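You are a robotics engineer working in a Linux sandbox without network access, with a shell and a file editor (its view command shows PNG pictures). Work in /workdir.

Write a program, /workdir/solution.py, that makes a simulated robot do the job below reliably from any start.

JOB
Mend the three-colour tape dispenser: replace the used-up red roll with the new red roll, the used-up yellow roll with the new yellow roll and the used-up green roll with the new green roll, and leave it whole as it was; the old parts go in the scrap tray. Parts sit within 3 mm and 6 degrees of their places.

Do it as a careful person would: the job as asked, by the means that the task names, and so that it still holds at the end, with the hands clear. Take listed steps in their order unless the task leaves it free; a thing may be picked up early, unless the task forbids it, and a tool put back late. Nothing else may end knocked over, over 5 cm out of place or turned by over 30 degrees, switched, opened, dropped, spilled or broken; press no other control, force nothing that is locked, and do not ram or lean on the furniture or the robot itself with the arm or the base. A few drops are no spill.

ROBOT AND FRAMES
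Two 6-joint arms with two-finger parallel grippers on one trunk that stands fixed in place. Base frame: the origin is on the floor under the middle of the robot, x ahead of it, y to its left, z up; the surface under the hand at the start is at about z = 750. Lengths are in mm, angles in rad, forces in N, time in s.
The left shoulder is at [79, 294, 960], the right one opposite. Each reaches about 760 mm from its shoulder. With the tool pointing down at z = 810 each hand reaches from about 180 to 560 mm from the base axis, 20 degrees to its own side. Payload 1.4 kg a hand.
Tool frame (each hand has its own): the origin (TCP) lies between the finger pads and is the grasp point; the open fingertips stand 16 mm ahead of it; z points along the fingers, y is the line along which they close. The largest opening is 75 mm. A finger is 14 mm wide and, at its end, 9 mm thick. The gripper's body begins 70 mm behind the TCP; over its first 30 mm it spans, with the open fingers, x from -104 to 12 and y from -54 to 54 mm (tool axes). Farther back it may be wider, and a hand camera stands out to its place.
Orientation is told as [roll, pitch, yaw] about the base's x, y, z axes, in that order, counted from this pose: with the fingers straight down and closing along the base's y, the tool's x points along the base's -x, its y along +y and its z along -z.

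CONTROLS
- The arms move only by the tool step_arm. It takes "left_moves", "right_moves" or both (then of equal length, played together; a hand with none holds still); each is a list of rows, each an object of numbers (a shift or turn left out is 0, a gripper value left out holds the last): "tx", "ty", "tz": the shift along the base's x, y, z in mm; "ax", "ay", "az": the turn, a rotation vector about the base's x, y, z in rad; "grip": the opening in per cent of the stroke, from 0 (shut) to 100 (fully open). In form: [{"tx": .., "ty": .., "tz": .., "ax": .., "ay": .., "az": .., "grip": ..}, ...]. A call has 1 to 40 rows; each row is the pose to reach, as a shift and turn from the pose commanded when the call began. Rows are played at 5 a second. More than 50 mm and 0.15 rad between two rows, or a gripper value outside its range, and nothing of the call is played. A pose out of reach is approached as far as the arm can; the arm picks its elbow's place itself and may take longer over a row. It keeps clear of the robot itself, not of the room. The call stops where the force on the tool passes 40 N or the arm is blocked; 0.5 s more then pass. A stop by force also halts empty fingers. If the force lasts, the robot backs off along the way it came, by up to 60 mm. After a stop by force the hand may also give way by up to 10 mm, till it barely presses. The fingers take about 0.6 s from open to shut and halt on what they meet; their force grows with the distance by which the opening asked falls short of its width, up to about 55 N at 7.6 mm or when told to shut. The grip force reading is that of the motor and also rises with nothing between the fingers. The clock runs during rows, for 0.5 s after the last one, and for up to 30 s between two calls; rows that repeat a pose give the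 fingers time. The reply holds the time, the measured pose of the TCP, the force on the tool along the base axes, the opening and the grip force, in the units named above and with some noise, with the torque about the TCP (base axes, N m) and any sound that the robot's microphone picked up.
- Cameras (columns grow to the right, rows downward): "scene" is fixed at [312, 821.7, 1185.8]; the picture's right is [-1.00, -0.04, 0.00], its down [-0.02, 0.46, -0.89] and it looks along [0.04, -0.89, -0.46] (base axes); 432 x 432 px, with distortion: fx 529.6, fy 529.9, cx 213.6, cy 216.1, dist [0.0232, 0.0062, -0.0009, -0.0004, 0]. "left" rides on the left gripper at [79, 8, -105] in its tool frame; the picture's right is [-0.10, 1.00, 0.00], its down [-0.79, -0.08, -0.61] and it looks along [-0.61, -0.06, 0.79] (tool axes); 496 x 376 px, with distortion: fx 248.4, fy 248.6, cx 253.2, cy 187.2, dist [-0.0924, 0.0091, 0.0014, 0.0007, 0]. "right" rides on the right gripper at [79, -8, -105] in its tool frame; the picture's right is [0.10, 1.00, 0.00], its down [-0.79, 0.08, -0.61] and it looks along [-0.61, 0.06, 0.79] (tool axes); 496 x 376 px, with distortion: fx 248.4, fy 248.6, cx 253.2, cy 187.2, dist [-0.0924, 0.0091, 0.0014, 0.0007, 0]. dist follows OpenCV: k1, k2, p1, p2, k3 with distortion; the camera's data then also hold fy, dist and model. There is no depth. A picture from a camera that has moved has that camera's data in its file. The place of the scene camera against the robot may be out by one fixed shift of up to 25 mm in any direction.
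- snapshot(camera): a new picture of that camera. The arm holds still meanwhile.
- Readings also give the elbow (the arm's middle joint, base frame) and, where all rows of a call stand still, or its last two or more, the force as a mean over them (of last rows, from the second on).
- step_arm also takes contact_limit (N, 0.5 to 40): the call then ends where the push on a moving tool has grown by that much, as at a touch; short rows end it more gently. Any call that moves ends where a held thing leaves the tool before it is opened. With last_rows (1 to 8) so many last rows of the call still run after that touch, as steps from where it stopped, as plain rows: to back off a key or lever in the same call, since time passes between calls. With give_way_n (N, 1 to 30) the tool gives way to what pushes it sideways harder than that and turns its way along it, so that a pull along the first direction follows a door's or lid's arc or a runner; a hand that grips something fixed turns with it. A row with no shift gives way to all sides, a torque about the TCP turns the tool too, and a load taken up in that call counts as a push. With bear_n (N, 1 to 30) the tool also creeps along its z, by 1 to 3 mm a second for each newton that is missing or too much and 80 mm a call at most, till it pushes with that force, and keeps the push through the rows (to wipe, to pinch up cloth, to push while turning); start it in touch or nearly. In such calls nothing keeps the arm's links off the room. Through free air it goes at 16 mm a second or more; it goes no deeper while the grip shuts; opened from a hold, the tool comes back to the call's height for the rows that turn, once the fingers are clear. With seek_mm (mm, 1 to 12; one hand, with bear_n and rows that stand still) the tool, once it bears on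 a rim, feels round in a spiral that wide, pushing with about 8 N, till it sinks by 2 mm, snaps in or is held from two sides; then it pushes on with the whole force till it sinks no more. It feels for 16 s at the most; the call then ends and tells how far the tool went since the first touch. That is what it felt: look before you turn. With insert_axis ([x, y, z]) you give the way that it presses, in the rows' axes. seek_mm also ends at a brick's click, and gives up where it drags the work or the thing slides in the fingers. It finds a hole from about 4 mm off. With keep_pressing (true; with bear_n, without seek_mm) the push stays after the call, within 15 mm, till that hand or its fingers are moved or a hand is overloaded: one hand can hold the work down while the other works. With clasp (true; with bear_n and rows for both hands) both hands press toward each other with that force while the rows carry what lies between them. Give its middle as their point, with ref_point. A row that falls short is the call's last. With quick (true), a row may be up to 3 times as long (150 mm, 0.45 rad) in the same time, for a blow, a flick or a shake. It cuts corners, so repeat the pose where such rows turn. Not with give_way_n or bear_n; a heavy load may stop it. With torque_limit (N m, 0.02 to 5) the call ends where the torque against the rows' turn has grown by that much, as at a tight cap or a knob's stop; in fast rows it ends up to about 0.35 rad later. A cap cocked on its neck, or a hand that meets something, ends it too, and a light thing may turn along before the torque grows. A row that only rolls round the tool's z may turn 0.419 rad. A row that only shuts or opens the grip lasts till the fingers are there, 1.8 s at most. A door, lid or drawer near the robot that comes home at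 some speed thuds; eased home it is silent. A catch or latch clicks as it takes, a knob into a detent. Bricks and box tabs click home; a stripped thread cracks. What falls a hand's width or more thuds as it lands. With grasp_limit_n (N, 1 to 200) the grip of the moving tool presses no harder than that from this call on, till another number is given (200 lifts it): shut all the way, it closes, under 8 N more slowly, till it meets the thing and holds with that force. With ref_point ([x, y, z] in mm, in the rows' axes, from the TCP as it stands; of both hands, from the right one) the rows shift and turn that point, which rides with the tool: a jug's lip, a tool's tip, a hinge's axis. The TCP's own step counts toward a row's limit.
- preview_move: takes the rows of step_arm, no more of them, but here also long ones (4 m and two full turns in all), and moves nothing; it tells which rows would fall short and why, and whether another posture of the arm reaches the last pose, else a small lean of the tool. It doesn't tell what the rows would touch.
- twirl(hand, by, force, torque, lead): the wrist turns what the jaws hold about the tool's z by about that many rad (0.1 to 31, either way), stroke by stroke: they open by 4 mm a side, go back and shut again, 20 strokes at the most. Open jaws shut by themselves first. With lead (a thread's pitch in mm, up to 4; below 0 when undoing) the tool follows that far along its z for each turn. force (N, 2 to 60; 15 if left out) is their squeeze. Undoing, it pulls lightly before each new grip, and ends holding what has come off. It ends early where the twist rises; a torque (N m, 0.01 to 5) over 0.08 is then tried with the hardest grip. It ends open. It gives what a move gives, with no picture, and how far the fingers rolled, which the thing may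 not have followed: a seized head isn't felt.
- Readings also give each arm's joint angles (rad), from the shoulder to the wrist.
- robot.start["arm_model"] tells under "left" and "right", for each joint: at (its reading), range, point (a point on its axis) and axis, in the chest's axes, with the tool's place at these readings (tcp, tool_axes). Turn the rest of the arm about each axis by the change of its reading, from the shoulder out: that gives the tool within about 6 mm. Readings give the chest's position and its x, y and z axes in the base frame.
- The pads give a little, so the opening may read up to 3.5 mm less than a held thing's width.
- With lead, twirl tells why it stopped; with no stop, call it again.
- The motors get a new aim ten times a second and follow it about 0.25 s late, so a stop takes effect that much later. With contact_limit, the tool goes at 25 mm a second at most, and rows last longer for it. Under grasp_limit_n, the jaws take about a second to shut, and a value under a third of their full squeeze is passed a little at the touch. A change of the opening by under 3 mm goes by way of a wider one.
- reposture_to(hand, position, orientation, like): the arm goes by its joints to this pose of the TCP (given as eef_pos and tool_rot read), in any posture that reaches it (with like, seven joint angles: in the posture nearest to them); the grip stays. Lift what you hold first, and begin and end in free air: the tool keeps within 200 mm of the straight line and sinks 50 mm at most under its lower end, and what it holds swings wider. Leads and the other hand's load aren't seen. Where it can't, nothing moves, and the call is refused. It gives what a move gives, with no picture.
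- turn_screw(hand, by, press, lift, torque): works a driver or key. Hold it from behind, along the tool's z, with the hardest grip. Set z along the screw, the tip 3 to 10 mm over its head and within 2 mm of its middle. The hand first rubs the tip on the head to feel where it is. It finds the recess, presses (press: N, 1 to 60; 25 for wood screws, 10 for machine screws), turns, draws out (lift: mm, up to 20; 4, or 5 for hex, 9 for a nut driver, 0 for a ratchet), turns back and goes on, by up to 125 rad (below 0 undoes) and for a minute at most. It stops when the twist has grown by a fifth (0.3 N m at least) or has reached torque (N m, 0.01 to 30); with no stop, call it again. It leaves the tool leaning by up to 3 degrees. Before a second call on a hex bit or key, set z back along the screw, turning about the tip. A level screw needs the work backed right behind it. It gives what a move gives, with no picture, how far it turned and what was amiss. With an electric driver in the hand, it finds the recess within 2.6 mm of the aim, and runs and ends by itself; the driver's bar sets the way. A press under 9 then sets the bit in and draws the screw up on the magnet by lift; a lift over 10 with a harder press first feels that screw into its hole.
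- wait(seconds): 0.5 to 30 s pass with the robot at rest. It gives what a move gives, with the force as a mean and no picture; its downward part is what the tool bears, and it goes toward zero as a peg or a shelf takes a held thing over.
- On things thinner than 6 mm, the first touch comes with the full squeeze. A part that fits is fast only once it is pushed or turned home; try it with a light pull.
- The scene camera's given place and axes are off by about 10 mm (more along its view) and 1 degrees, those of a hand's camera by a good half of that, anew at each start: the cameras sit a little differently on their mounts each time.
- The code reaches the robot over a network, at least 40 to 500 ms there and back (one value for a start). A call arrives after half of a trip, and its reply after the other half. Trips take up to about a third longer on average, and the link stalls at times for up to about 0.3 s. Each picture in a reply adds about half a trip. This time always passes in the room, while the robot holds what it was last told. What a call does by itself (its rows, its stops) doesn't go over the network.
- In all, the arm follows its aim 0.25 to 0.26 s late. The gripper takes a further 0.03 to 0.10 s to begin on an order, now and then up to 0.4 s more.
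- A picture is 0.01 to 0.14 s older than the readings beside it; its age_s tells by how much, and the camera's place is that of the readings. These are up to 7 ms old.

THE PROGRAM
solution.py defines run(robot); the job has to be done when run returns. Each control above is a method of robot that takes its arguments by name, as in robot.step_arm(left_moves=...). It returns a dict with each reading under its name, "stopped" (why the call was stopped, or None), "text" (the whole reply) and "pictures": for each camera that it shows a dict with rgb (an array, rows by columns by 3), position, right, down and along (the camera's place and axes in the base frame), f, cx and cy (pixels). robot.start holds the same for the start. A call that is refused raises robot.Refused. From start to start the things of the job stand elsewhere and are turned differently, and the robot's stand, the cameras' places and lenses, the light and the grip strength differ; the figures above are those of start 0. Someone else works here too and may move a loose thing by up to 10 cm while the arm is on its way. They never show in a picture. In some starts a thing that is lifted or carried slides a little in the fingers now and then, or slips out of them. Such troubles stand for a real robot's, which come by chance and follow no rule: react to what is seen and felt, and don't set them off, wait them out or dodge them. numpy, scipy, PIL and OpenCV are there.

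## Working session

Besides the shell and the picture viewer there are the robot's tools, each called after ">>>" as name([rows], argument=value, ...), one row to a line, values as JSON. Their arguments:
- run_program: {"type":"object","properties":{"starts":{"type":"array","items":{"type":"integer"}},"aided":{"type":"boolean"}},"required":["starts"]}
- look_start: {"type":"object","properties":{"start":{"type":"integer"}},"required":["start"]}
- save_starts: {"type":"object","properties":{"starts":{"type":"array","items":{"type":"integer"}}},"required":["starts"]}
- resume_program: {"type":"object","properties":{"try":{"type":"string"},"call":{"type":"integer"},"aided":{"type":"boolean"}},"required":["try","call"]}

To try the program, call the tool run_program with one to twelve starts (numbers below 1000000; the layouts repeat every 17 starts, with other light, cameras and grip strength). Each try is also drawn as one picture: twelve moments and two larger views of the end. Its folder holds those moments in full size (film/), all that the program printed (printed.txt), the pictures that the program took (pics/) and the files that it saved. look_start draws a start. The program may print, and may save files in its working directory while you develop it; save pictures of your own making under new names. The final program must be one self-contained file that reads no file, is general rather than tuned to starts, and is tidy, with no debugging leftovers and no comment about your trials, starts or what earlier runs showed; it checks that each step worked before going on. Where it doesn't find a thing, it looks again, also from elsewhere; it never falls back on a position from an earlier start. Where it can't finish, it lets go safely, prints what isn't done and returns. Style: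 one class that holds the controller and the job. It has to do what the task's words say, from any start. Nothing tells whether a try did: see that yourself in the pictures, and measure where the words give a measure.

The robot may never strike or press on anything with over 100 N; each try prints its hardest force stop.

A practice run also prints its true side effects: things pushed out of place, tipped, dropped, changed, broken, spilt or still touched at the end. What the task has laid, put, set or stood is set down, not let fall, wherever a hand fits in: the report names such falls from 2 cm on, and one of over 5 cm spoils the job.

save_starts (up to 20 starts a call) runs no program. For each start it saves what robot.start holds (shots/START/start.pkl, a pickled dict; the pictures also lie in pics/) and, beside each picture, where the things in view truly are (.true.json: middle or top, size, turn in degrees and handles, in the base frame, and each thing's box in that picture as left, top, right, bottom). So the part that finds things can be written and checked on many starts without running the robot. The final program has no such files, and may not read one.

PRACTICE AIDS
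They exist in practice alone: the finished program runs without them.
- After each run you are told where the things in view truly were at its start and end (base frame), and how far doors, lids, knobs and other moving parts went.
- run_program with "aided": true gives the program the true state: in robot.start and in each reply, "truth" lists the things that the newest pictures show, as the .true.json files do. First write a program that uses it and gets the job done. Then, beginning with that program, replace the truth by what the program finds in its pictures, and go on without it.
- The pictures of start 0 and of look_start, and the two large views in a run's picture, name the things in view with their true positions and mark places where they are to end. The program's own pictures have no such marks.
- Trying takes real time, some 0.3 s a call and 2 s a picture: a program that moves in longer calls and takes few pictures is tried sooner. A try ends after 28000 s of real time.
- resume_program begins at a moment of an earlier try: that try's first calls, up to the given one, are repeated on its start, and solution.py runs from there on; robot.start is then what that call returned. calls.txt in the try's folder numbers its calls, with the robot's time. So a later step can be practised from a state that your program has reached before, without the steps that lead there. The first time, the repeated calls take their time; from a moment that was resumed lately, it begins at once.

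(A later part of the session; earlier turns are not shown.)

>>> run_program(starts=[44,29,31,28,30,32,33,35], aided=true)

```text
start 44: the program ran to its end; ended at 1551 s after 817 calls; force stops 0; side effects: none; picture: runs/027_start44/film.png
truly, at the start (base frame, mm): three-colour tape dispenser middle [360.0, -169.0, 778.0], turned -98.0 degrees; ribbed spindle middle [390.0, -119.0, 795.0], turned -103.0 degrees; ribbed spindle middle [382.0, -173.0, 795.0], turned -103.0 degrees; ribbed spindle middle [374.0, -226.0, 795.0], turned -103.0 degrees; red roll middle [222.0, -45.0, 759.0], turned -178.0 degrees; yellow roll middle [189.0, -434.0, 759.0], turned 168.0 degrees; green roll middle [439.0, -454.0, 759.0], turned 72.0 degrees; used-up red roll middle [390.0, -119.0, 795.0], turned 82.0 degrees; used-up yellow roll middle [382.0, -173.0, 795.0], turned 82.0 degrees; used-up green roll middle [374.0, -226.0, 795.0], turned 82.0 degrees; scrap top [245.0, 114.0, 754.0], turned -112.0 degrees; supply tray middle [295.0, -340.0, 756.0], turned -90.0 degrees; scrap tray middle [245.0, 114.0, 762.0], turned -112.0 degrees; clear tape roll middle [501.0, -272.0, 756.0], turned -90.0 degrees; tape spindle middle [522.0, -113.0, 787.0], turned 90.0 degrees; empty tape core middle [522.0, -117.0, 787.0], turned 100.0 degrees
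truly, at the end (base frame, mm): three-colour tape dispenser middle [360.0, -169.0, 778.0], turned -98.0 degrees; ribbed spindle middle [390.0, -120.0, 795.0], turned -9.0 degrees; ribbed spindle middle [382.0, -173.0, 795.0], turned 172.0 degrees; ribbed spindle middle [374.0, -227.0, 795.0], turned 172.0 degrees; red roll middle [390.0, -120.0, 795.0], turned -9.0 degrees; yellow roll middle [382.0, -173.0, 795.0], turned -8.0 degrees; green roll middle [374.0, -227.0, 795.0], turned -8.0 degrees; used-up red roll middle [263.0, 73.0, 771.0], turned -157.0 degrees; used-up yellow roll middle [274.0, 124.0, 771.0], turned -23.0 degrees; used-up green roll middle [461.0, 1.0, 767.0], turned -180.0 degrees; scrap top [245.0, 114.0, 754.0], turned -112.0 degrees; tape spindle middle [522.0, -113.0, 787.0], turned 90.0 degrees; tape dispenser middle [512.0, -113.0, 776.0], turned -90.0 degrees; empty tape core middle [522.0, -117.0, 787.0], turned 100.0 degrees; network cable middle [661.0, -35.0, 745.0]; supply tray middle [293.0, -341.0, 756.0], turned -90.0 degrees
truly, parts that move: front right aerial turns from 0 (shut) to -75 (open) degrees: -16.2 at the start, -16.2 to -16.2 on the way, -16.2 at the end; tape end slides from 0 (shut) to 90 (open) mm: 0 at the start, 0 to 0 on the way, 0 at the end; right aerial turns from 0 (shut) to -75 (open) degrees: -5.1 at the start, -5.1 to -5.1 on the way, -5.1 at the end; router power button slides from 0 (shut) to 2 (open) mm: -0 at the start, -0 to -0 on the way, -0 at the end; pairing button slides from 0 (shut) to 2 (open) mm: -0 at the start, -0 to -0 on the way, -0 at the end; front left aerial turns from 0 (shut) to 75 (open) degrees: 63.7 at the start, 63.7 to 63.7 on the way, 63.7 at the end; wi-fi button slides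 from 0 (shut) to 2 (open) mm: -0 at the start, -0 to -0 on the way, -0 at the end; stapler arm turns from 0 (shut) to 9 (open) degrees: -0 at the start, -0 to -0 on the way, -0 at the end
the new red roll is not where it was
forced drop
the right arm stopped: stopped in row 1 (right hand): the held thing left the tool; the commanded pose is now the measured one
the right hand closed to 17.5 mm at the spindle of the red roll
the new yellow roll is not where it was
the left hand does not get hold of the new yellow roll
forced drop
the used-up green roll is not where it was
the used-up green roll is not where it was
the used-up green roll is not where it was
the used-up green roll is not where it was
the used-up green roll is not where it was
the used-up green roll is not where it was
the used-up green roll is not where it was
the used-up green roll is not where it was

start 29: the program ran to its end; ended at 1250 s after 627 calls; force stops 0; side effects: tp spindle1 is still touched; picture: runs/027_start29/film.png
truly, at the start (base frame, mm): three-colour tape dispenser middle [297.0, 49.0, 778.0], turned -130.0 degrees; ribbed spindle middle [349.0, 76.0, 795.0], turned -135.0 degrees; ribbed spindle middle [314.0, 35.0, 795.0], turned -135.0 degrees; ribbed spindle middle [279.0, -7.0, 795.0], turned -135.0 degrees; red roll middle [232.0, -138.0, 759.0], turned -164.0 degrees; yellow roll middle [416.0, -126.0, 759.0], turned -4.0 degrees; green roll middle [324.0, -271.0, 763.0], turned -122.0 degrees; used-up red roll middle [349.0, 76.0, 795.0], turned 50.0 degrees; used-up yellow roll middle [314.0, 35.0, 795.0], turned 50.0 degrees; used-up green roll middle [279.0, -7.0, 795.0], turned 50.0 degrees; scrap top [415.0, 280.0, 754.0], turned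 -116.0 degrees; scrap tray middle [415.0, 280.0, 762.0], turned -116.0 degrees; supply tray middle [307.0, -263.0, 756.0], turned -91.0 degrees; tape spindle middle [572.0, -13.0, 787.0], turned 90.0 degrees; empty tape core middle [572.0, -17.0, 787.0], turned 100.0 degrees; tape dispenser middle [562.0, -13.0, 776.0], turned -90.0 degrees
truly, at the end (base frame, mm): three-colour tape dispenser middle [297.0, 49.0, 778.0], turned -130.0 degrees; ribbed spindle middle [350.0, 76.0, 795.0], turned -40.0 degrees; ribbed spindle middle [403.0, -13.0, 773.0], turned 128.0 degrees; ribbed spindle middle [279.0, -6.0, 795.0], turned 140.0 degrees; red roll middle [350.0, 76.0, 795.0], turned 140.0 degrees; yellow roll middle [446.0, -22.0, 759.0], turned 114.0 degrees; green roll middle [279.0, -6.0, 795.0], turned 139.0 degrees; used-up red roll middle [464.0, 255.0, 771.0], turned -116.0 degrees; used-up yellow roll middle [372.0, 306.0, 771.0], turned -115.0 degrees; used-up green roll middle [427.0, 300.0, 771.0], turned 110.0 degrees; scrap top [415.0, 280.0, 754.0], turned -116.0 degrees; tape dispenser middle [562.0, -13.0, 776.0], turned -90.0 degrees; empty tape core middle [572.0, -17.0, 787.0], turned 100.0 degrees; tape spindle middle [572.0, -13.0, 787.0], turned 90.0 degrees; tape end middle [527.0, -171.0, 756.0], slid to 0.0 (shut 0.0, open 90.0); clear tape roll middle [551.0, -172.0, 756.0], turned -90.0 degrees
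truly, parts that move: front right aerial turns from 0 (shut) to -75 (open) degrees: -16.2 at the start, -16.2 to -16.2 on the way, -16.2 at the end; stapler arm turns from 0 (shut) to 9 (open) degrees: -0 at the start, -0 to -0 on the way, -0 at the end; tape end slides from 0 (shut) to 90 (open) mm: 0 at the start, 0 to 0 on the way, 0 at the end; pairing button slides from 0 (shut) to 2 (open) mm: -0 at the start, -0 to -0 on the way, -0 at the end; right aerial turns from 0 (shut) to -75 (open) degrees: -5.1 at the start, -5.1 to -5.1 on the way, -5.1 at the end; wi-fi button slides from 0 (shut) to 2 (open) mm: -0 at the start, -0 to -0 on the way, -0 at the end
forced drop
forced drop
unsupported operand type(s) for +: 'NoneType' and 'int'
the left hand does not get hold of the spindle of the yellow roll
the left hand does not get hold of the spindle of the yellow roll
the left hand does not get hold of the spindle of the yellow roll
the left hand does not get hold of the spindle of the yellow roll
the left hand does not get hold of the spindle of the yellow roll
the left hand does not get hold of the spindle of the yellow roll
the spindle in the new green roll is out of reach
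forced drop
the left hand does not get hold of the spindle of the yellow roll
the left hand does not get hold of the spindle of the yellow roll
the left hand does not get hold of the spindle of the yellow roll
the left hand does not get hold of the spindle of the yellow roll

start 31: the program ran to its end; ended at 1298 s after 615 calls; force stops 0; side effects: none; picture: runs/027_start31/film.png
truly, at the start (base frame, mm): three-colour tape dispenser middle [462.0, -36.0, 778.0], turned -58.0 degrees; ribbed spindle middle [453.0, 22.0, 795.0], turned -62.0 degrees; ribbed spindle middle [482.0, -24.0, 795.0], turned -62.0 degrees; ribbed spindle middle [510.0, -70.0, 795.0], turned -62.0 degrees; red roll middle [418.0, -298.0, 763.0], turned -85.0 degrees; yellow roll middle [486.0, -375.0, 759.0], turned 50.0 degrees; green roll middle [505.0, -274.0, 763.0], turned 25.0 degrees; used-up red roll middle [453.0, 22.0, 795.0], turned 123.0 degrees; used-up yellow roll middle [482.0, -24.0, 795.0], turned 123.0 degrees; used-up green roll middle [510.0, -70.0, 795.0], turned 123.0 degrees; scrap top [411.0, 190.0, 754.0], turned -98.0 degrees; scrap tray middle [411.0, 190.0, 762.0], turned -98.0 degrees; supply tray middle [418.0, -297.0, 756.0], turned -85.0 degrees; clear tape roll middle [651.0, -222.0, 756.0], turned -90.0 degrees; empty tape core middle [672.0, -67.0, 787.0], turned 100.0 degrees; tape spindle middle [672.0, -63.0, 787.0], turned 90.0 degrees
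truly, at the end (base frame, mm): three-colour tape dispenser middle [462.0, -36.0, 778.0], turned -58.0 degrees; ribbed spindle middle [452.0, 22.0, 795.0], turned -148.0 degrees; ribbed spindle middle [481.0, -24.0, 795.0], turned -148.0 degrees; ribbed spindle middle [326.0, 109.0, 769.0], turned 161.0 degrees; red roll middle [452.0, 22.0, 795.0], turned -148.0 degrees; yellow roll middle [481.0, -24.0, 795.0], turned 32.0 degrees; green roll middle [325.0, -79.0, 759.0], turned 170.0 degrees; used-up red roll middle [463.0, 186.0, 771.0], turned -99.0 degrees; used-up yellow roll middle [385.0, 200.0, 771.0], turned -98.0 degrees; used-up green roll middle [407.0, 165.0, 771.0], turned 36.0 degrees; scrap top [411.0, 190.0, 754.0], turned -98.0 degrees; tape end middle [627.0, -221.0, 756.0], slid to 0.0 (shut 0.0, open 90.0); empty tape core middle [672.0, -67.0, 787.0], turned 100.0 degrees; tape spindle middle [672.0, -63.0, 787.0], turned 90.0 degrees; supply tray middle [419.0, -298.0, 756.0], turned -85.0 degrees; tape dispenser middle [662.0, -63.0, 776.0], turned -90.0 degrees
truly, parts that move: front right aerial turns from 0 (shut) to -75 (open) degrees: -16.2 at the start, -16.2 to -16.2 on the way, -16.2 at the end; tape end slides from 0 (shut) to 90 (open) mm: 0 at the start, 0 to 0 on the way, 0 at the end; stapler arm turns from 0 (shut) to 9 (open) degrees: -0 at the start, -0 to -0 on the way, -0 at the end
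the new red roll is not where it was
forced drop
the new yellow roll is caught on an edge
the new yellow roll is caught on an edge
the fingers do not fit round the collar of the spindle of the green roll
forced drop
the spindle has fallen out of the new green roll
the spindle of the green roll is not where it was
the spindle of the green roll is out of the left hand's reach
the spindle of the green roll lies where neither hand can take it
the spindle of the green roll is not where it was
the spindle of the green roll is not where it was
the spindle of the green roll is not where it was
the spindle of the green roll is not where it was
the spindle of the green roll lies where neither hand can take it

start 28: the program ran to its end; ended at 1426 s after 645 calls; force stops 0; side effects: tp spindle1 on the floor; tp roll1 on the floor; picture: runs/027_start28/film.png
truly, at the start (base frame, mm): three-colour tape dispenser middle [475.0, 83.0, 778.0], turned -84.0 degrees; ribbed spindle middle [492.0, 139.0, 795.0], turned -89.0 degrees; ribbed spindle middle [498.0, 85.0, 795.0], turned -89.0 degrees; ribbed spindle middle [503.0, 32.0, 795.0], turned -89.0 degrees; red roll middle [403.0, -249.0, 763.0], turned -120.0 degrees; yellow roll middle [625.0, -92.0, 759.0], turned -85.0 degrees; green roll middle [409.0, -80.0, 759.0], turned -165.0 degrees; used-up red roll middle [492.0, 139.0, 795.0], turned 96.0 degrees; used-up yellow roll middle [498.0, 85.0, 795.0], turned 96.0 degrees; used-up green roll middle [503.0, 32.0, 795.0], turned 96.0 degrees; scrap top [444.0, 344.0, 754.0], turned -53.0 degrees; supply tray middle [477.0, -232.0, 756.0], turned -93.0 degrees; scrap tray middle [444.0, 344.0, 762.0], turned -53.0 degrees; clear tape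 roll middle [701.0, -122.0, 756.0], turned -90.0 degrees
truly, at the end (base frame, mm): three-colour tape dispenser middle [475.0, 83.0, 778.0], turned -84.0 degrees; ribbed spindle middle [493.0, 139.0, 795.0], turned -174.0 degrees; ribbed spindle middle [504.0, 33.0, 788.0], turned 94.0 degrees; red roll middle [493.0, 139.0, 795.0], turned 6.0 degrees; green roll middle [409.0, -80.0, 759.0], turned -165.0 degrees; used-up red roll middle [444.0, 309.0, 771.0], turned 82.0 degrees; used-up yellow roll middle [492.0, 376.0, 771.0], turned 127.0 degrees; used-up green roll middle [504.0, 33.0, 788.0], turned 94.0 degrees; scrap top [444.0, 344.0, 754.0], turned -53.0 degrees; tape dispenser middle [712.0, 37.0, 776.0], turned -90.0 degrees; tape spindle middle [722.0, 37.0, 787.0], turned 90.0 degrees; empty tape core middle [722.0, 34.0, 787.0], turned 100.0 degrees; tape end middle [677.0, -121.0, 756.0], slid to 0.0 (shut 0.0, open 90.0); clear tape roll middle [701.0, -122.0, 756.0], turned -90.0 degrees; supply tray middle [476.0, -233.0, 756.0], turned -92.0 degrees; scrap tray middle [444.0, 344.0, 762.0], turned -53.0 degrees
truly, parts that move: stapler arm turns from 0 (shut) to 9 (open) degrees: -0 at the start, -0 to -0 on the way, -0 at the end; tape end slides from 0 (shut) to 90 (open) mm: 0 at the start, 0 to 0 on the way, 0 at the end; front right aerial turns from 0 (shut) to -75 (open) degrees: -16.2 at the start, -16.2 to -16.2 on the way, -16.2 at the end; right aerial turns from 0 (shut) to -75 (open) degrees: -5.1 at the start, -5.1 to -5.1 on the way, -5.1 at the end
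the right arm stopped: stopped in row 1 (right hand): the held thing left the tool; the commanded pose is now the measured one
forced drop
the right hand does not see the spindle of the red roll
the right hand does not see the spindle of the red roll
the left hand does not get hold of the spindle of the red roll
the right hand does not see the spindle of the red roll
the right hand does not see the spindle of the red roll
the right hand closed to 0.0 mm at the spindle of the red roll
forced drop
the new yellow roll is nowhere to be seen
the new yellow roll is nowhere to be seen
the new yellow roll is nowhere to be seen
the new yellow roll is nowhere to be seen
the new yellow roll is nowhere to be seen
forced drop

start 30: the program ran to its end; ended at 1350 s after 657 calls; force stops 0; side effects: tp spindle0 on the floor; tp roll0 on the floor; picture: runs/027_start30/film.png
truly, at the start (base frame, mm): three-colour tape dispenser middle [375.0, -9.0, 778.0], turned -128.0 degrees; ribbed spindle middle [426.0, 19.0, 795.0], turned -132.0 degrees; ribbed spindle middle [393.0, -23.0, 795.0], turned -132.0 degrees; ribbed spindle middle [360.0, -66.0, 795.0], turned -132.0 degrees; red roll middle [476.0, -284.0, 763.0], turned -52.0 degrees; yellow roll middle [340.0, -404.0, 759.0], turned 141.0 degrees; green roll middle [263.0, -193.0, 759.0], turned 84.0 degrees; used-up red roll middle [426.0, 19.0, 795.0], turned 53.0 degrees; used-up yellow roll middle [393.0, -23.0, 795.0], turned 53.0 degrees; used-up green roll middle [360.0, -66.0, 795.0], turned 53.0 degrees; scrap top [388.0, 237.0, 754.0], turned -85.0 degrees; scrap tray middle [388.0, 237.0, 762.0], turned -85.0 degrees; supply tray middle [395.0, -290.0, 756.0], turned -90.0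 degrees; clear tape roll middle [601.0, -222.0, 756.0], turned -90.0 degrees; tape spindle middle [622.0, -63.0, 787.0], turned 90.0 degrees; empty tape core middle [622.0, -67.0, 787.0], turned 100.0 degrees
truly, at the end (base frame, mm): three-colour tape dispenser middle [375.0, -9.0, 778.0], turned -128.0 degrees; ribbed spindle middle [393.0, -22.0, 795.0], turned 142.0 degrees; ribbed spindle middle [360.0, -65.0, 795.0], turned 142.0 degrees; yellow roll middle [393.0, -22.0, 795.0], turned -38.0 degrees; green roll middle [360.0, -65.0, 795.0], turned 142.0 degrees; used-up red roll middle [440.0, 248.0, 771.0], turned -85.0 degrees; used-up yellow roll middle [364.0, 246.0, 771.0], turned -112.0 degrees; used-up green roll middle [417.0, 218.0, 771.0], turned -40.0 degrees; scrap top [388.0, 237.0, 754.0], turned -85.0 degrees; supply tray middle [395.0, -290.0, 756.0], turned -90.0 degrees; scrap tray middle [388.0, 237.0, 762.0], turned -85.0 degrees; clear tape roll middle [601.0, -222.0, 756.0], turned -90.0 degrees; stapler arm middle [331.0, -801.0, 791.0], turned to -0.0 degrees (shut 0.0, open 9.0)
truly, parts that move: front right aerial turns from 0 (shut) to -75 (open) degrees: -16.2 at the start, -16.2 to -16.2 on the way, -16.2 at the end; tape end slides from 0 (shut) to 90 (open) mm: 0 at the start, 0 to 0 on the way, 0 at the end; stapler arm turns from 0 (shut) to 9 (open) degrees: -0 at the start, -0 to -0 on the way, -0 at the end; right aerial turns from 0 (shut) to -75 (open) degrees: -5.1 at the start, -5.1 to -5.1 on the way, -5.1 at the end; pairing button slides from 0 (shut) to 2 (open) mm: -0 at the start, -0 to -0 on the way, -0 at the end
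forced drop
the new red roll is nowhere to be seen
the new red roll is nowhere to be seen
the new red roll is nowhere to be seen
the new red roll is nowhere to be seen
the new red roll is nowhere to be seen
forced drop
the new yellow roll is caught on an edge
the new red roll is nowhere to be seen
the new red roll is nowhere to be seen
the new red roll is nowhere to be seen
the new red roll is nowhere to be seen
the new red roll is nowhere to be seen
the new red roll is nowhere to be seen
the new red roll is nowhere to be seen

start 32: the program ran to its end; ended at 1690 s after 699 calls; force stops 0; side effects: aerial was changed; picture: runs/027_start32/film.png
truly, at the start (base frame, mm): three-colour tape dispenser middle [338.0, -117.0, 778.0], turned -108.0 degrees; ribbed spindle middle [377.0, -73.0, 795.0], turned -113.0 degrees; ribbed spindle middle [360.0, -124.0, 795.0], turned -113.0 degrees; ribbed spindle middle [343.0, -176.0, 795.0], turned -113.0 degrees; red roll middle [450.0, -461.0, 759.0], turned -106.0 degrees; yellow roll middle [380.0, -316.0, 763.0], turned -169.0 degrees; green roll middle [504.0, -245.0, 759.0], turned 160.0 degrees; used-up red roll middle [377.0, -73.0, 795.0], turned 72.0 degrees; used-up yellow roll middle [360.0, -124.0, 795.0], turned 72.0 degrees; used-up green roll middle [343.0, -176.0, 795.0], turned 72.0 degrees; scrap top [413.0, 132.0, 754.0], turned -58.0 degrees; supply tray middle [395.0, -340.0, 756.0], turned -90.0 degrees; scrap tray middle [413.0, 132.0, 762.0], turned -58.0 degrees; clear tape roll middle [601.0, -272.0, 756.0], turned -90.0 degrees; empty tape core middle [622.0, -117.0, 787.0], turned 100.0 degrees; tape spindle middle [622.0, -113.0, 787.0], turned 90.0 degrees
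truly, at the end (base frame, mm): three-colour tape dispenser middle [339.0, -117.0, 778.0], turned -108.0 degrees; ribbed spindle middle [480.0, -145.0, 773.0], turned -21.0 degrees; ribbed spindle middle [361.0, -125.0, 795.0], turned 162.0 degrees; ribbed spindle middle [432.0, 20.0, 774.0], turned -58.0 degrees; red roll middle [480.0, -145.0, 773.0], turned -23.0 degrees; yellow roll middle [361.0, -125.0, 795.0], turned 162.0 degrees; green roll middle [431.0, 19.0, 759.0], turned -105.0 degrees; used-up red roll middle [472.0, 141.0, 771.0], turned -103.0 degrees; used-up yellow roll middle [397.0, 121.0, 771.0], turned -104.0 degrees; used-up green roll middle [357.0, 126.0, 771.0], turned -103.0 degrees; scrap top [411.0, 131.0, 754.0], turned -58.0 degrees; scrap tray middle [411.0, 131.0, 762.0], turned -58.0 degrees; tape dispenser middle [612.0, -113.0, 776.0], turned -90.0 degrees; tape spindle middle [622.0, -113.0, 787.0], turned 90.0 degrees; empty tape core middle [622.0, -117.0, 787.0], turned 100.0 degrees; front right aerial middle [669.0, 242.0, 815.0], turned to -31.6 degrees (shut 0.0, open -75.0)
truly, parts that move: front right aerial turns from 0 (shut) to -75 (open) degrees: -16.2 at the start, -31.6 to -16.2 on the way, -31.6 at the end; tape end slides from 0 (shut) to 90 (open) mm: 0 at the start, 0 to 0 on the way, 0 at the end; right aerial turns from 0 (shut) to -75 (open) degrees: -5.1 at the start, -5.1 to -5.1 on the way, -5.1 at the end; router power button slides from 0 (shut) to 2 (open) mm: -0 at the start, -0 to -0 on the way, -0 at the end; wi-fi button slides from 0 (shut) to 2 (open) mm: -0 at the start, -0 to -0 on the way, -0 at the end; pairing button slides from 0 (shut) to 2 (open) mm: -0 at the start, -0 to -0 on the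 way, -0 at the end
forced drop
the new red roll lies where neither hand can take it
the left hand closed to 59.9 mm at the new red roll
the spindle of the red roll is nowhere to be seen
the spindle of the red roll lies where neither hand can take it
the spindle of the red roll lies where neither hand can take it
the left hand did not get where it should
the spindle of the red roll is not where it was
the spindle of the red roll lies where neither hand can take it
forced drop
the left hand does not get hold of the used-up green roll
forced drop
the new green roll is not where it was
the new green roll is not where it was
the new green roll is not where it was

start 33: the program ran to its end; ended at 864 s after 489 calls; force stops 0; side effects: none; picture: runs/027_start33/film.png
truly, at the start (base frame, mm): three-colour tape dispenser middle [325.0, 48.0, 778.0], turned -105.0 degrees; ribbed spindle middle [361.0, 94.0, 795.0], turned -109.0 degrees; ribbed spindle middle [348.0, 42.0, 795.0], turned -109.0 degrees; ribbed spindle middle [334.0, -11.0, 795.0], turned -109.0 degrees; red roll middle [485.0, -93.0, 759.0], turned -120.0 degrees; yellow roll middle [363.0, -362.0, 759.0], turned -138.0 degrees; green roll middle [315.0, -126.0, 759.0], turned -80.0 degrees; used-up red roll middle [361.0, 94.0, 795.0], turned 76.0 degrees; used-up yellow roll middle [348.0, 42.0, 795.0], turned 76.0 degrees; used-up green roll middle [334.0, -11.0, 795.0], turned 76.0 degrees; scrap top [300.0, 262.0, 754.0], turned -86.0 degrees; scrap tray middle [300.0, 262.0, 762.0], turned -86.0 degrees; supply tray middle [345.0, -240.0, 756.0], turned -90.0 degrees; clear tape roll middle [551.0, -172.0, 756.0], turned -90.0 degrees; empty tape core middle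 [572.0, -17.0, 787.0], turned 100.0 degrees; tape spindle middle [572.0, -13.0, 787.0], turned 90.0 degrees
truly, at the end (base frame, mm): three-colour tape dispenser middle [325.0, 47.0, 778.0], turned -105.0 degrees; ribbed spindle middle [348.0, 42.0, 795.0], turned 166.0 degrees; ribbed spindle middle [333.0, -11.0, 795.0], turned -15.0 degrees; red roll middle [362.0, 94.0, 795.0], turned -15.0 degrees; yellow roll middle [348.0, 42.0, 795.0], turned -14.0 degrees; green roll middle [333.0, -11.0, 795.0], turned 165.0 degrees; used-up red roll middle [353.0, 262.0, 771.0], turned 94.0 degrees; used-up yellow roll middle [271.0, 234.0, 771.0], turned 4.0 degrees; used-up green roll middle [322.0, 289.0, 771.0], turned 49.0 degrees; scrap top [300.0, 262.0, 754.0], turned -86.0 degrees; scrap tray middle [300.0, 262.0, 762.0], turned -86.0 degrees; supply tray middle [347.0, -248.0, 756.0], turned -92.0 degrees; front right aerial middle [620.0, 353.0, 820.0], turned to -16.2 degrees (shut 0.0, open -75.0); network plug middle [626.0, 429.0, 779.0], turned -99.0 degrees; stapler arm middle [281.0, -751.0, 791.0], turned to -0.0 degrees (shut 0.0, open 9.0); tape end middle [530.0, -168.0, 756.0], slid to 0.0 (shut 0.0, open 90.0)
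truly, parts that move: front right aerial turns from 0 (shut) to -75 (open) degrees: -16.2 at the start, -16.2 to -16.2 on the way, -16.2 at the end; stapler arm turns from 0 (shut) to 9 (open) degrees: -0 at the start, -0 to -0 on the way, -0 at the end; tape end slides from 0 (shut) to 90 (open) mm: 0 at the start, 0 to 0 on the way, 0 at the end; right aerial turns from 0 (shut) to -75 (open) degrees: -5.1 at the start, -5.1 to -5.1 on the way, -5.1 at the end; pairing button slides from 0 (shut) to 2 (open) mm: -0 at the start, -0 to -0 on the way, -0 at the end
forced drop
forced drop
the left hand does not get hold of the spindle of the yellow roll
forced drop

start 35: the program ran to its end; ended at 1340 s after 692 calls; force stops 0; side effects: none; picture: runs/027_start35/film.png
truly, at the start (base frame, mm): three-colour tape dispenser middle [326.0, -95.0, 778.0], turned -81.0 degrees; ribbed spindle middle [341.0, -38.0, 795.0], turned -86.0 degrees; ribbed spindle middle [349.0, -92.0, 795.0], turned -86.0 degrees; ribbed spindle middle [357.0, -145.0, 795.0], turned -86.0 degrees; red roll middle [493.0, -200.0, 759.0], turned 99.0 degrees; yellow roll middle [347.0, -333.0, 763.0], turned -116.0 degrees; green roll middle [370.0, -428.0, 759.0], turned -16.0 degrees; used-up red roll middle [341.0, -38.0, 795.0], turned 99.0 degrees; used-up yellow roll middle [349.0, -92.0, 795.0], turned 99.0 degrees; used-up green roll middle [357.0, -145.0, 795.0], turned 99.0 degrees; scrap top [422.0, 154.0, 754.0], turned -120.0 degrees; supply tray middle [349.0, -346.0, 756.0], turned -90.0 degrees; scrap tray middle [422.0, 154.0, 762.0], turned -120.0 degrees; clear tape roll middle [551.0, -272.0, 756.0], turned -90.0 degrees; empty tape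 core middle [572.0, -117.0, 787.0], turned 100.0 degrees; tape spindle middle [572.0, -113.0, 787.0], turned 90.0 degrees
truly, at the end (base frame, mm): three-colour tape dispenser middle [327.0, -95.0, 778.0], turned -81.0 degrees; ribbed spindle middle [341.0, -39.0, 795.0], turned -171.0 degrees; ribbed spindle middle [273.0, 294.0, 764.0], turned 110.0 degrees; ribbed spindle middle [352.0, 166.0, 768.0], turned 172.0 degrees; red roll middle [341.0, -39.0, 795.0], turned 9.0 degrees; yellow roll middle [304.0, 56.0, 759.0], turned -88.0 degrees; green roll middle [482.0, -21.0, 759.0], turned 93.0 degrees; used-up red roll middle [471.0, 132.0, 771.0], turned 58.0 degrees; used-up yellow roll middle [381.0, 190.0, 771.0], turned 50.0 degrees; used-up green roll middle [426.0, 163.0, 771.0], turned -122.0 degrees; scrap top [423.0, 161.0, 754.0], turned -122.0 degrees; scrap tray middle [423.0, 161.0, 762.0], turned -122.0 degrees; supply tray middle [349.0, -346.0, 756.0], turned -90.0 degrees; front right aerial middle [620.0, 253.0, 820.0], turned to -16.2 degrees (shut 0.0, open -75.0); network plug middle [626.0, 329.0, 779.0], turned -99.0 degrees; tape dispenser middle [562.0, -113.0, 776.0], turned -90.0 degrees
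truly, parts that move: front right aerial turns from 0 (shut) to -75 (open) degrees: -16.2 at the start, -16.2 to -16.2 on the way, -16.2 at the end; tape end slides from 0 (shut) to 90 (open) mm: 0 at the start, 0 to 0 on the way, 0 at the end; right aerial turns from 0 (shut) to -75 (open) degrees: -5.1 at the start, -5.1 to -5.1 on the way, -5.1 at the end; pairing button slides from 0 (shut) to 2 (open) mm: -0 at the start, -0 to -0 on the way, -0 at the end; router power button slides from 0 (shut) to 2 (open) mm: -0 at the start, -0 to -0 on the way, -0 at the end; wi-fi button slides from 0 (shut) to 2 (open) mm: -0 at the start, -0 to -0 on the way, -0 at the end
forced drop
forced drop
unsupported operand type(s) for +: 'NoneType' and 'int'
the spindle of the yellow roll lies where neither hand can take it
the spindle of the yellow roll lies where neither hand can take it
the spindle of the yellow roll lies where neither hand can take it
the spindle of the yellow roll lies where neither hand can take it
the spindle of the yellow roll lies where neither hand can take it
the left hand does not get hold of the spindle of the yellow roll
forced drop
the left arm stopped: stopped in row 6 (left hand): the held thing left the tool; the commanded pose is now the measured one
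the spindle has fallen out of the new green roll
the spindle of the green roll is not where it was
the spindle of the green roll is not where it was
the spindle of the green roll is not where it was
```

```bash
cd /workdir; ./S 27:44 60; ./S 27:28 50
```

```text
027_start44 ['[817 t1551] UNFINISHED', '[817 t1551] cpu 360.597995384'] collar -+-+ inspect ['0.91 0.3mm 2.4deg', '0.96 0.9mm 2.9deg', '0.96 0.9mm 2.8deg']
   pick left new red roll    |[24 t66] measure v24 0.88/168 [213.1 -71.6 759.1] ax[ 0 1 100] off [-14.1 -23.4 2.9] 0.5deg
   pick left new red roll    |[26 t69] measure v26 0.05/10 [209.2 -85.1 760. ] ax[ 0 0 100] off [ -3.9 -13.6 0.9] 0.0deg
   pick left new red roll    |[26 t69] state v26 new red roll None->None 0.05/10 paint 0.37 (was 0.05 0.37)
   pick left new red roll    |[26 t69] spot v26 new red roll none [ 189.6 -119.2 763.6] ax[ -1 0 100] sp None 0.96/156 paint 0.61
   pick left new red roll    |[26 t69] RECOVER the new red roll is not where it was
   search new red roll       |[31 t77] == search new red roll
   search new red roll       |[34 t84] spot v34 new red roll FOUND [ 189.3 -119.9 768.8] ax[ 3 -11 99] sp None 0.93/157 paint 0.88
   pick right new red roll   |[36 t90] measure v36 0.61/72 [ 191.4 -118. 758.9] ax[ 2 0 100] off [ 2.1 1.9 -9.8] 1.1deg
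   pick right new red roll   |[36 t90] spot v36 new red roll FOUND [ 190. -118.2 762.2] ax[13 4 99] sp None 0.61/72 paint 0.81
   pick right new red roll   |[43 t101] state v43 new red roll None->None 0.66/104 paint 0.73 (was 0.66 0.73)
   set_aside right           |[43 t101] == set_aside right
   pick left used-up red roll|[52 t118] settle right 0 calls err [0.1 3.3 6.9] 0.8deg True
   meet left                 |[82 t170] settle right 4 calls err [ 2. -0.4 2.5] 0.5deg False
   find_tray                 |[111 t235] !! step_arm None ['heard: thud']
   find_tray                 |[111 t235] DROP spindle of the red roll spindle row 3/9 [ 343.4 -307.4 973.6]
   find_tray                 |[111 t235] RECOVER forced drop
   search spindle of the red |[142 t304] == search spindle of the red roll
   search spindle of the red |[145 t312] spot v145 spindle of the red roll none [ 427.7 -448.6 754.7] ax[-45 -71 55] sp 0 0.33/24 paint 0.79
   search spindle of the red |[147 t317] spot v147 spindle of the red roll none [ 383.8 -274.9 765.4] ax[100 0 1] sp 0 0.39/20 paint 0.82
   search spindle of the red |[149 t324] spot v149 spindle of the red roll none [ 279.7 -211.7 774.3] ax[ 32 32 -89] sp 0 0.47/22 paint 0.74
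   search spindle of the red |[151 t331] spot v151 spindle of the red roll none [ 307.2 -229. 820.1] ax[ 28 -36 89] sp 0 0.46/33 paint 0.81
   search spindle of the red |[153 t339] spot v153 spindle of the red roll none [ 189.1 -291.1 770.7] ax[ 31 -32 -90] sp 0 0.67/18 paint 0.88
   search spindle of the red |[155 t347] spot v155 spindle of the red roll FOUND [ 535.1 -353.4 767.7] ax[100 -8 2] sp 0 0.95/70 paint 0.93
   pick right spindle of the |[156 t353] settle right 0 calls err [ 3.3 -2.7 5.9] 0.6deg True
   meet right                |[165 t370] settle right 0 calls err [ 1.9 -2.3 9.1] 0.7deg True
   meet right                |[168 t373] measure v168 0.59/27 [401.8 96.1 905.8] ax[26 90 35] off [ 0.4 -8.9 -8.1] 0.6deg
   set_aside left            |[180 t388] == set_aside left
   pick left spindle of the r|[208 t438] settle right 0 calls err [4.2 2.8 6. ] 0.6deg True
   meet left                 |[224 t466] measure v224 0.60/28 [402.8 112.5 914. ] ax[ 48 -80 35] off [0.6 7. 4.6] 0.5deg
   meet left                 |[234 t479] !! step_arm stopped in row 1 (right hand): the held thing left the tool; the commanded pose is now the measured one ['stopped in row 1 (rig
   meet left                 |[234 t479] RECOVER the right arm stopped: stopped in row 1 (right hand): the held thing left the tool; the commanded pose is now the measured one
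   meet left                 |[240 t489] measure v240 0.57/28 [401.4 121.3 906.4] ax[ 50 -81 31] off [3.9 6.7 5.2] 0.4deg
   meet left                 |[247 t497] approach right to 0 err [ 3.5 -3.6 3.3] q3 1.33
   meet left                 |[250 t502] RECOVER the right hand closed to 17.5 mm at the spindle of the red roll
   set_aside left            |[254 t508] == set_aside left
   set_aside left            |[256 t517] settle left 0 calls err [ 2. -6.3 5.7] 1.7deg True
   meet left                 |[279 t550] measure v279 0.61/28 [404.8 116. 909.2] ax[ 46 -84 27] off [ 0.8 -1.2 -0.4] 0.8deg
   pick right new red roll   |[303 t586] settle right 0 calls err [5.2 0.8 8. ] 0.6deg True
   meet right                |[318 t615] measure v318 0.00/0 [397.7 31.7 905.7] ax[-65 -41 64] off [ 0. 0. -0.] 0.0deg
   seat red                  |[347 t671] approach left to 38 err [ 0.8 -1.1 5. ] q3 0.71
   seat red                  |[358 t685] approach left to 0 err [-0.9 -0.5 4.7] q3 0.83
   share_work new yellow roll|[363 t695] keeper right
   search new yellow roll    |[363 t695] == search new yellow roll
   search new yellow roll    |[365 t697] spot v365 new yellow roll none None
   search new yellow roll    |[367 t700] spot v367 new yellow roll none None
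   search new yellow roll    |[369 t703] spot v369 new yellow roll none None
   search new yellow roll    |[371 t707] spot v371 new yellow roll none None
   search new yellow roll    |[373 t710] spot v373 new yellow roll none None
   search new yellow roll    |[375 t715] spot v375 new yellow roll FOUND [ 186.8 -435.6 760.3] ax[ 1 0 100] sp None 0.85/99 paint 0.88
   pick right new yellow roll|[377 t720] measure v377 0.60/51 [ 186.8 -436.3 760.5] ax[ 1 0 100] off [ 0. -0.7 0.2] 0.3deg
   pick right new yellow roll|[377 t720] spot v377 new yellow roll none [ 186.5 -436.7 762.2] ax[ 11 -12 99] sp None 0.57/54 paint 0.83
   pick right new yellow roll|[377 t720] RECOVER the new yellow roll is not where it was
   search new yellow roll    |[382 t727] == search new yellow roll
   search new yellow roll    |[384 t729] spot v384 new yellow roll none [ 177.7 -436.7 766.6] ax[36 27 89] sp None 0.50/8 paint 0.08
   search new yellow roll    |[386 t732] spot v386 new yellow roll FOUND [ 187.1 -435.1 760.6] ax[ 1 -1 100] sp None 0.82/94 paint 0.88
   pick right new yellow roll|[392 t742] approach right to 0 err [0.5 0.4 5.9] q3 2.36
   pick right new yellow roll|[395 t745] settle right 3 calls err [0.4 0.2 4.1] 0.9deg False
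   pick right new yellow roll|[399 t750] held new yellow roll 0.54/67 [-2.2 0.5 15.5] ax[ 11 8 -99] was [-1.6 -0. 12.8] ax[ 17 0 -99] w 52.0 sp None
   set_aside right           |[399 t750] == set_aside right
   meet right                |[430 t808] shut left for 30.0 w 32.4 False other moved [-0.1 0. -0.1]
027_start28 ['[645 t1426] UNFINISHED', '[645 t1426] cpu 232.780016826'] collar +-++ inspect ['0.98 0.4mm 1.8deg']
   survey                    |[9 t27] settle right 0 calls err [1.2 3.2 6.2] 0.9deg True
   pick right new red roll   |[39 t103] state v39 new red roll None->None 0.26/45 paint 0.14 (was 0.26 0.14)
   pick right new red roll   |[39 t103] held new red roll 0.10/18 [ 4.6 -2.5 11.6] ax[ -7 -1 -100] was [-1.4 -0. 11.3] ax[-15 0 -99] w 48.8 sp None
   set_aside right           |[39 t103] == set_aside right
   set_aside right           |[40 t107] !! step_arm stopped in row 1 (right hand): the held thing left the tool; the commanded pose is now the measured one ['stopped in row 1 (righ
   set_aside right           |[40 t107] RECOVER the right arm stopped: stopped in row 1 (right hand): the held thing left the tool; the commanded pose is now the measured one
   search new red roll       |[45 t115] == search new red roll
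   search new red roll       |[47 t118] spot v47 new red roll FOUND [ 389.3 -261.1 763.9] ax[ 0 1 100] sp None 0.85/164 paint 0.96
   pick right new red roll   |[58 t139] held new red roll 0.83/145 [ 0.2 0.2 20.5] ax[-16 -3 -99] was [-0.6 -0. 9.9] ax[-16 0 -99] w 53.1 sp None
   set_aside right           |[58 t139] == set_aside right
   set_aside right           |[59 t144] settle right 0 calls err [ 4.1 -0.3 6.2] 0.5deg True
   scrap red                 |[97 t231] !! step_arm None ['heard: thud']
   scrap red                 |[97 t231] DROP spindle of the red roll spindle row 1/21 [351.8 11.3 991.3]
   scrap red                 |[97 t231] RECOVER forced drop
   search spindle of the red |[110 t260] == search spindle of the red roll
   search spindle of the red |[112 t265] spot v112 spindle of the red roll FOUND [319.7 3.7 778.7] ax[ 31 -67 -68] sp 0 0.69/49 paint 0.95
   pick left spindle of the r|[121 t285] held spindle of the red roll 0.53/20 [-4.1 -0.9 9.1] ax[-88 -5 48] was [-3.3 0. 14.8] ax[-83 0 55] w 24.0 sp 0
   meet left                 |[125 t296] measure v125 0.39/22 [310.7 109.7 889.7] ax[ 22 -95 22] off [-16.9 0.9 -15.5] 0.5deg
   meet left                 |[125 t296] RECOVER the right hand does not see the spindle of the red roll
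   meet left                 |[133 t315] measure v133 0.39/22 [343. 109. 892.2] ax[ 23 -93 30] off [ 12.4 -1.8 -12.2] 0.4deg
   meet left                 |[133 t315] RECOVER the right hand does not see the spindle of the red roll
   set_aside left            |[136 t321] == set_aside left
   put_down left             |[143 t337] approach left to 1 err [ 2. -0.7 6.9] q3 1.54
   pick left spindle of the r|[148 t343] measure v148 0.74/55 [582.6 236.5 774.6] ax[100 -6 -6] off [14.6 0.5 11.1] 4.7deg
   pick left spindle of the r|[158 t360] shut left for 25.0 w 0.1 False other moved 
   pick left spindle of the r|[158 t360] RECOVER the left hand does not get hold of the spindle of the red roll
   meet left                 |[177 t394] held spindle of the red roll 0.88/28 [-3.8 0.1 19. ] ax[-80 -1 59] was [-2. 0.7 13.6] ax[-85 0 53] w 23.2 sp 0
   meet left                 |[178 t400] settle right 0 calls err [-2.5 -1.6 7. ] 1.0deg True
   meet left                 |[179 t400] measure v179 0.41/24 [335.2 94.4 907.2] ax[ 47 -84 26] off [ -1.2 -10.4 3.3] 0.1deg
   meet left                 |[179 t400] RECOVER the right hand does not see the spindle of the red roll
   meet left                 |[184 t410] measure v184 0.49/25 [338.1 105. 906. ] ax[ 47 -84 27] off [ 3.2 -0.7 2.7] 0.2deg
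   meet left                 |[184 t410] RECOVER the right hand does not see the spindle of the red roll
   set_aside left            |[187 t416] == set_aside left
   set_aside left            |[188 t421] settle right 0 calls err [-2.1 4.4 -5.6] 0.3deg True
   meet left                 |[209 t455] held spindle of the red roll 0.94/29 [-6.2 -0.4 16.2] ax[-86 -2 51] was [-4.2 -0.1 10.9] ax[-92 0 40] w 23.2 sp 0
   meet left                 |[211 t462] measure v211 0.58/31 [332.3 94.6 913. ] ax[ 46 -86 23] off [-0.8 -9.3 9. ] 0.4deg
   meet left                 |[214 t466] measure v214 0.53/28 [329.4 96.4 913.5] ax[ 46 -85 24] off [-2.8 1.8 0.5] 0.5deg
   meet left                 |[219 t476] RECOVER the right hand closed to 0.0 mm at the spindle of the red roll
   meet left                 |[228 t497] measure v228 0.57/26 [329.7 113. 908.5] ax[ 47 -81 34] off [-1.5 4.2 3.5] 0.3deg
   meet left                 |[231 t502] measure v231 0.51/24 [330.6 112.8 909.9] ax[ 47 -81 34] off [ 0.9 -0.2 1.4] 0.3deg
   meet right                |[273 t581] measure v273 0.00/0 [329.5 106.1 902.3] ax[-24 -41 88] off [0. 0. 0.] 0.0deg
   set_aside right           |[328 t679] == set_aside right
   scrap yellow              |[367 t773] settle left 0 calls err [4.8 0.6 6. ] 0.8deg True
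   meet right                |[406 t848] measure v406 0.00/0 [331.3 109. 901.2] ax[-24 -41 88] off [0. 0. 0.] 0.0deg
   seat yellow               |[429 t902] !! step_arm None ['heard: thud, thud']
   seat yellow               |[429 t902] DROP new yellow roll fast row 14/26 [421.5 99.2 893.4]
   seat yellow               |[429 t902] RECOVER forced drop
   search new yellow roll    |[433 t907] == search new yellow roll
   search new yellow roll    |[435 t910] spot v435 new yellow roll none None
   search new yellow roll    |[438 t918] spot v438 new yellow roll none None
```

```bash
cd /workdir; cat > S2 <<'EOF'
#!/bin/bash
# short story of a run: drops, recoveries, finds
r=${1%%:*}; s=${1#*:}; [ "$s" = "$1" ] && s='*'
for d in runs/$(printf %03d $((10#$r)))_start$s; do echo "#### $d"; grep -E "DROP|RECOVER|FOUND|Error|left the|ABORT|DONE|UNFIN|== set_aside|keeper right|state .*[0-9e]->" $d/log.txt | grep -v "forced drop" | grep -vE "state .* (None->None|0->0|15.0->15.0)" | sed -E 's/ +/ /g; s/ t[0-9]+\]/]/; s/step_arm stopped in//; s/; the commanded.*//' | cut -c1-135 | awk '{k=$0; sub(/^\[[0-9]+\] /,"",k); if(k!=p) print; p=k}' | head -${2:-45}; done
EOF
chmod +x S2; for s in 44 29 31 32; do ./S2 27:$s; done
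```

```text
#### runs/027_start44
[26] RECOVER the new red roll is not where it was
[34] spot v34 new red roll FOUND [ 189.3 -119.9 768.8] ax[ 3 -11 99] sp None 0.93/157 paint 0.88
[36] spot v36 new red roll FOUND [ 190. -118.2 762.2] ax[13 4 99] sp None 0.61/72 paint 0.81
[43] == set_aside right
[111] DROP spindle of the red roll spindle row 3/9 [ 343.4 -307.4 973.6]
[155] spot v155 spindle of the red roll FOUND [ 535.1 -353.4 767.7] ax[100 -8 2] sp 0 0.95/70 paint 0.93
[180] == set_aside left
[234] !!  row 1 (right hand): the held thing left the tool
[234] RECOVER the right arm stopped: stopped in row 1 (right hand): the held thing left the tool
[250] RECOVER the right hand closed to 17.5 mm at the spindle of the red roll
[254] == set_aside left
[363] keeper right
[375] spot v375 new yellow roll FOUND [ 186.8 -435.6 760.3] ax[ 1 0 100] sp None 0.85/99 paint 0.88
[377] RECOVER the new yellow roll is not where it was
[386] spot v386 new yellow roll FOUND [ 187.1 -435.1 760.6] ax[ 1 -1 100] sp None 0.82/94 paint 0.88
[399] == set_aside right
[481] RECOVER the left hand does not get hold of the new yellow roll
[489] spot v489 new yellow roll FOUND [370.6 -20.2 761.2] ax[10 5 99] sp 15.0 0.73/113 paint 0.91
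[549] keeper right
[560] == set_aside right
[581] DROP used-up green roll old row 12/15 [405.9 102.9 911.7]
[588] spot v588 used-up green roll FOUND [461.8 124.6 763.7] ax[-83 -56 2] sp 0 0.82/122 paint 0.92
[602] == set_aside right
[663] RECOVER the used-up green roll is not where it was
[672] spot v672 used-up green roll FOUND [465. -5.1 762.9] ax[ 1 -100 -7] sp None 0.71/99 paint 0.92
[674] RECOVER the used-up green roll is not where it was
[685] spot v685 used-up green roll FOUND [466. -4.9 761.9] ax[ -1 100 5] sp None 0.68/108 paint 0.94
[687] RECOVER the used-up green roll is not where it was
[698] spot v698 used-up green roll FOUND [466. -4.4 762.2] ax[ -1 100 5] sp None 0.70/112 paint 0.94
[700] RECOVER the used-up green roll is not where it was
[711] spot v711 used-up green roll FOUND [466.8 -4. 762.3] ax[ 1 -100 -5] sp None 0.68/108 paint 0.94
[713] RECOVER the used-up green roll is not where it was
[724] spot v724 used-up green roll FOUND [465.6 -5.2 762.5] ax[ 0 100 5] sp None 0.72/114 paint 0.94
[726] spot v726 used-up green roll FOUND [463.9 -11.2 759. ] ax[ 1 -100 1] sp None 0.61/96 paint 0.94
[728] RECOVER the used-up green roll is not where it was
[736] spot v736 used-up green roll FOUND [466. -2.7 760.8] ax[ -3 -100 1] sp None 0.70/112 paint 0.95
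[739] RECOVER the used-up green roll is not where it was
[810] keeper right
[815] spot v815 used-up green roll FOUND [466. -4.5 762.5] ax[ 1 -100 -5] sp None 0.70/112 paint 0.94
[817] RECOVER the used-up green roll is not where it was
[817] ABORT too many recoveries
[817] UNFINISHED
#### runs/027_start29
[35] == set_aside right
[57] DROP used-up red roll old row 14/25 [337.5 -57.5 903.7]
[64] spot v64 used-up red roll FOUND [ 329.4 -116.3 763.8] ax[100 6 -4] sp 0 0.87/136 paint 0.96
[187] == set_aside right
[259] DROP new yellow roll loose row 10/12 [397.6 -52.2 915.7]
[265] spot v265 new yellow roll FOUND [379.9 -16.5 769.2] ax[-37 -10 92] sp None 0.92/174 paint 0.98
[293] Error Traceback (most recent call last):
TypeError: unsupported operand type(s) for +: 'NoneType' and 'int'
[293] RECOVER unsupported operand type(s) for +: 'NoneType' and 'int'
[311] == set_aside right
[332] == set_aside left
[343] spot v343 spindle of the yellow roll FOUND [382.2 -23.8 775.9] ax[ 58 50 -64] sp 0 0.78/56 paint 0.97
[351] RECOVER the left hand does not get hold of the spindle of the yellow roll
[503] == set_aside left
[512] RECOVER the spindle in the new green roll is out of reach
[541] DROP new green roll fast row 17/28 [303.4 43.6 902.3]
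[547] spot v547 new green roll FOUND [298.9 45.2 821. ] ax[-76 65 2] sp 0 0.80/109 paint 0.96
[586] RECOVER the left hand does not get hold of the spindle of the yellow roll
[627] ABORT too many recoveries
[627] UNFINISHED
#### runs/027_start31
[79] RECOVER the new red roll is not where it was
[85] spot v85 new red roll FOUND [ 399.1 -297. 763.1] ax[ 4 -1 100] sp 15.0 0.68/108 paint 0.93
[156] == set_aside right
[227] DROP new yellow roll loose row 4/15 [ 313.5 -144.5 900.4]
[233] spot v233 new yellow roll FOUND [ 313.3 -163.9 761.9] ax[ 5 -5 100] sp 15.0 0.72/113 paint 0.93
[290] RECOVER the new yellow roll is caught on an edge
[347] == set_aside right
[368] == set_aside left
[376] RECOVER the fingers do not fit round the collar of the spindle of the green roll
[448] DROP new green roll loose row 11/15 [330.9 79.3 912.7]
[455] spot v455 new green roll FOUND [331.6 64.2 773.9] ax[-38 76 -53] sp 15.0 0.73/142 paint 0.95
[467] state v467 new green roll 15.0->None 0.64/105 paint 0.85 (was 0.56 0.49)
[467] RECOVER the spindle has fallen out of the new green roll
[487] == set_aside right
[509] == set_aside left
[520] spot v520 spindle of the green roll FOUND [303.8 113.2 778.2] ax[ 42 -31 -85] sp 0 0.71/46 paint 0.88
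[522] RECOVER the spindle of the green roll is not where it was
[528] spot v528 spindle of the green roll FOUND [301.3 114.6 778.4] ax[ 57 -51 -65] sp 0 0.79/57 paint 0.89
[530] spot v530 spindle of the green roll FOUND [221. 150.2 770. ] ax[-35 6 -93] sp 0 0.75/42 paint 0.89
[530] RECOVER the spindle of the green roll is out of the left hand's reach
[534] RECOVER the spindle of the green roll lies where neither hand can take it
[542] spot v542 spindle of the green roll FOUND [211.5 54.3 773.9] ax[ -9 100 -2] sp 0 0.66/46 paint 0.83
[544] RECOVER the spindle of the green roll is not where it was
[559] spot v559 spindle of the green roll FOUND [355.2 24.6 777.5] ax[-82 -3 58] sp 0 0.68/38 paint 0.85
[562] RECOVER the spindle of the green roll is not where it was
[581] spot v581 spindle of the green roll FOUND [425.2 -55. 810.2] ax[-66 68 31] sp 0 0.80/59 paint 0.84
[583] RECOVER the spindle of the green roll is not where it was
[589] keeper right
[605] spot v605 spindle of the green roll FOUND [596.7 -78.8 776. ] ax[-40 64 66] sp 0 0.70/45 paint 0.93
[608] RECOVER the spindle of the green roll is not where it was
[615] spot v615 spindle of the green roll FOUND [607.9 -55.9 764.5] ax[-66 -2 -75] sp 0 0.65/49 paint 0.88
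[615] RECOVER the spindle of the green roll lies where neither hand can take it
[615] ABORT too many recoveries
[615] UNFINISHED
#### runs/027_start32
[32] == set_aside right
[137] DROP new red roll fast row 11/28 [373.7 43.3 896.3]
[143] spot v143 new red roll FOUND [323.2 14.4 770.7] ax[ 38 -8 -92] sp 0 0.95/169 paint 0.98
[143] RECOVER the new red roll lies where neither hand can take it
[149] spot v149 new red roll FOUND [324.4 13.7 771.4] ax[-38 11 92] sp None 0.93/157 paint 0.98
[174] RECOVER the left hand closed to 59.9 mm at the new red roll
[178] == set_aside right
[270] RECOVER the spindle of the red roll is nowhere to be seen
[342] spot v342 spindle of the red roll FOUND [674.9 311.6 774.7] ax[ 75 -30 -59] sp 0 0.70/48 paint 0.98
[342] RECOVER the spindle of the red roll lies where neither hand can take it
[350] spot v350 spindle of the red roll FOUND [683.8 366.7 766.2] ax[ 69 35 -64] sp 0 0.68/36 paint 0.82
[350] RECOVER the spindle of the red roll lies where neither hand can take it
[358] spot v358 spindle of the red roll FOUND [671.5 323.8 770.7] ax[-78 62 -1] sp 0 0.93/40 paint 0.93
[361] RECOVER the left hand did not get where it should
[368] RECOVER the spindle of the red roll is not where it was
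[375] spot v375 spindle of the red roll FOUND [661.7 317.4 774.8] ax[ 70 -45 -55] sp 0 0.68/50 paint 0.98
[375] RECOVER the spindle of the red roll lies where neither hand can take it
[389] == set_aside right
[498] DROP new yellow roll fast row 15/29 [352.1 -0.2 917.2]
[505] spot v505 new yellow roll FOUND [318.5 85. 769.9] ax[-33 37 87] sp 0 0.91/143 paint 0.98
[569] == set_aside right
[589] RECOVER the left hand does not get hold of the used-up green roll
[662] DROP new green roll loose row 8/15 [397.2 27. 905.1]
[669] spot v669 new green roll FOUND [435.4 24.6 761.1] ax[-2 14 99] sp 15.0 0.67/102 paint 0.90
[673] RECOVER the new green roll is not where it was
[682] spot v682 new green roll FOUND [434.9 25.8 759.9] ax[ 0 4 100] sp 15.0 0.61/95 paint 0.90
[686] RECOVER the new green roll is not where it was
[695] spot v695 new green roll FOUND [434.7 24.7 760.5] ax[ 0 9 100] sp 15.0 0.67/107 paint 0.92
[699] RECOVER the new green roll is not where it was
[699] ABORT too many recoveries
[699] UNFINISHED
```

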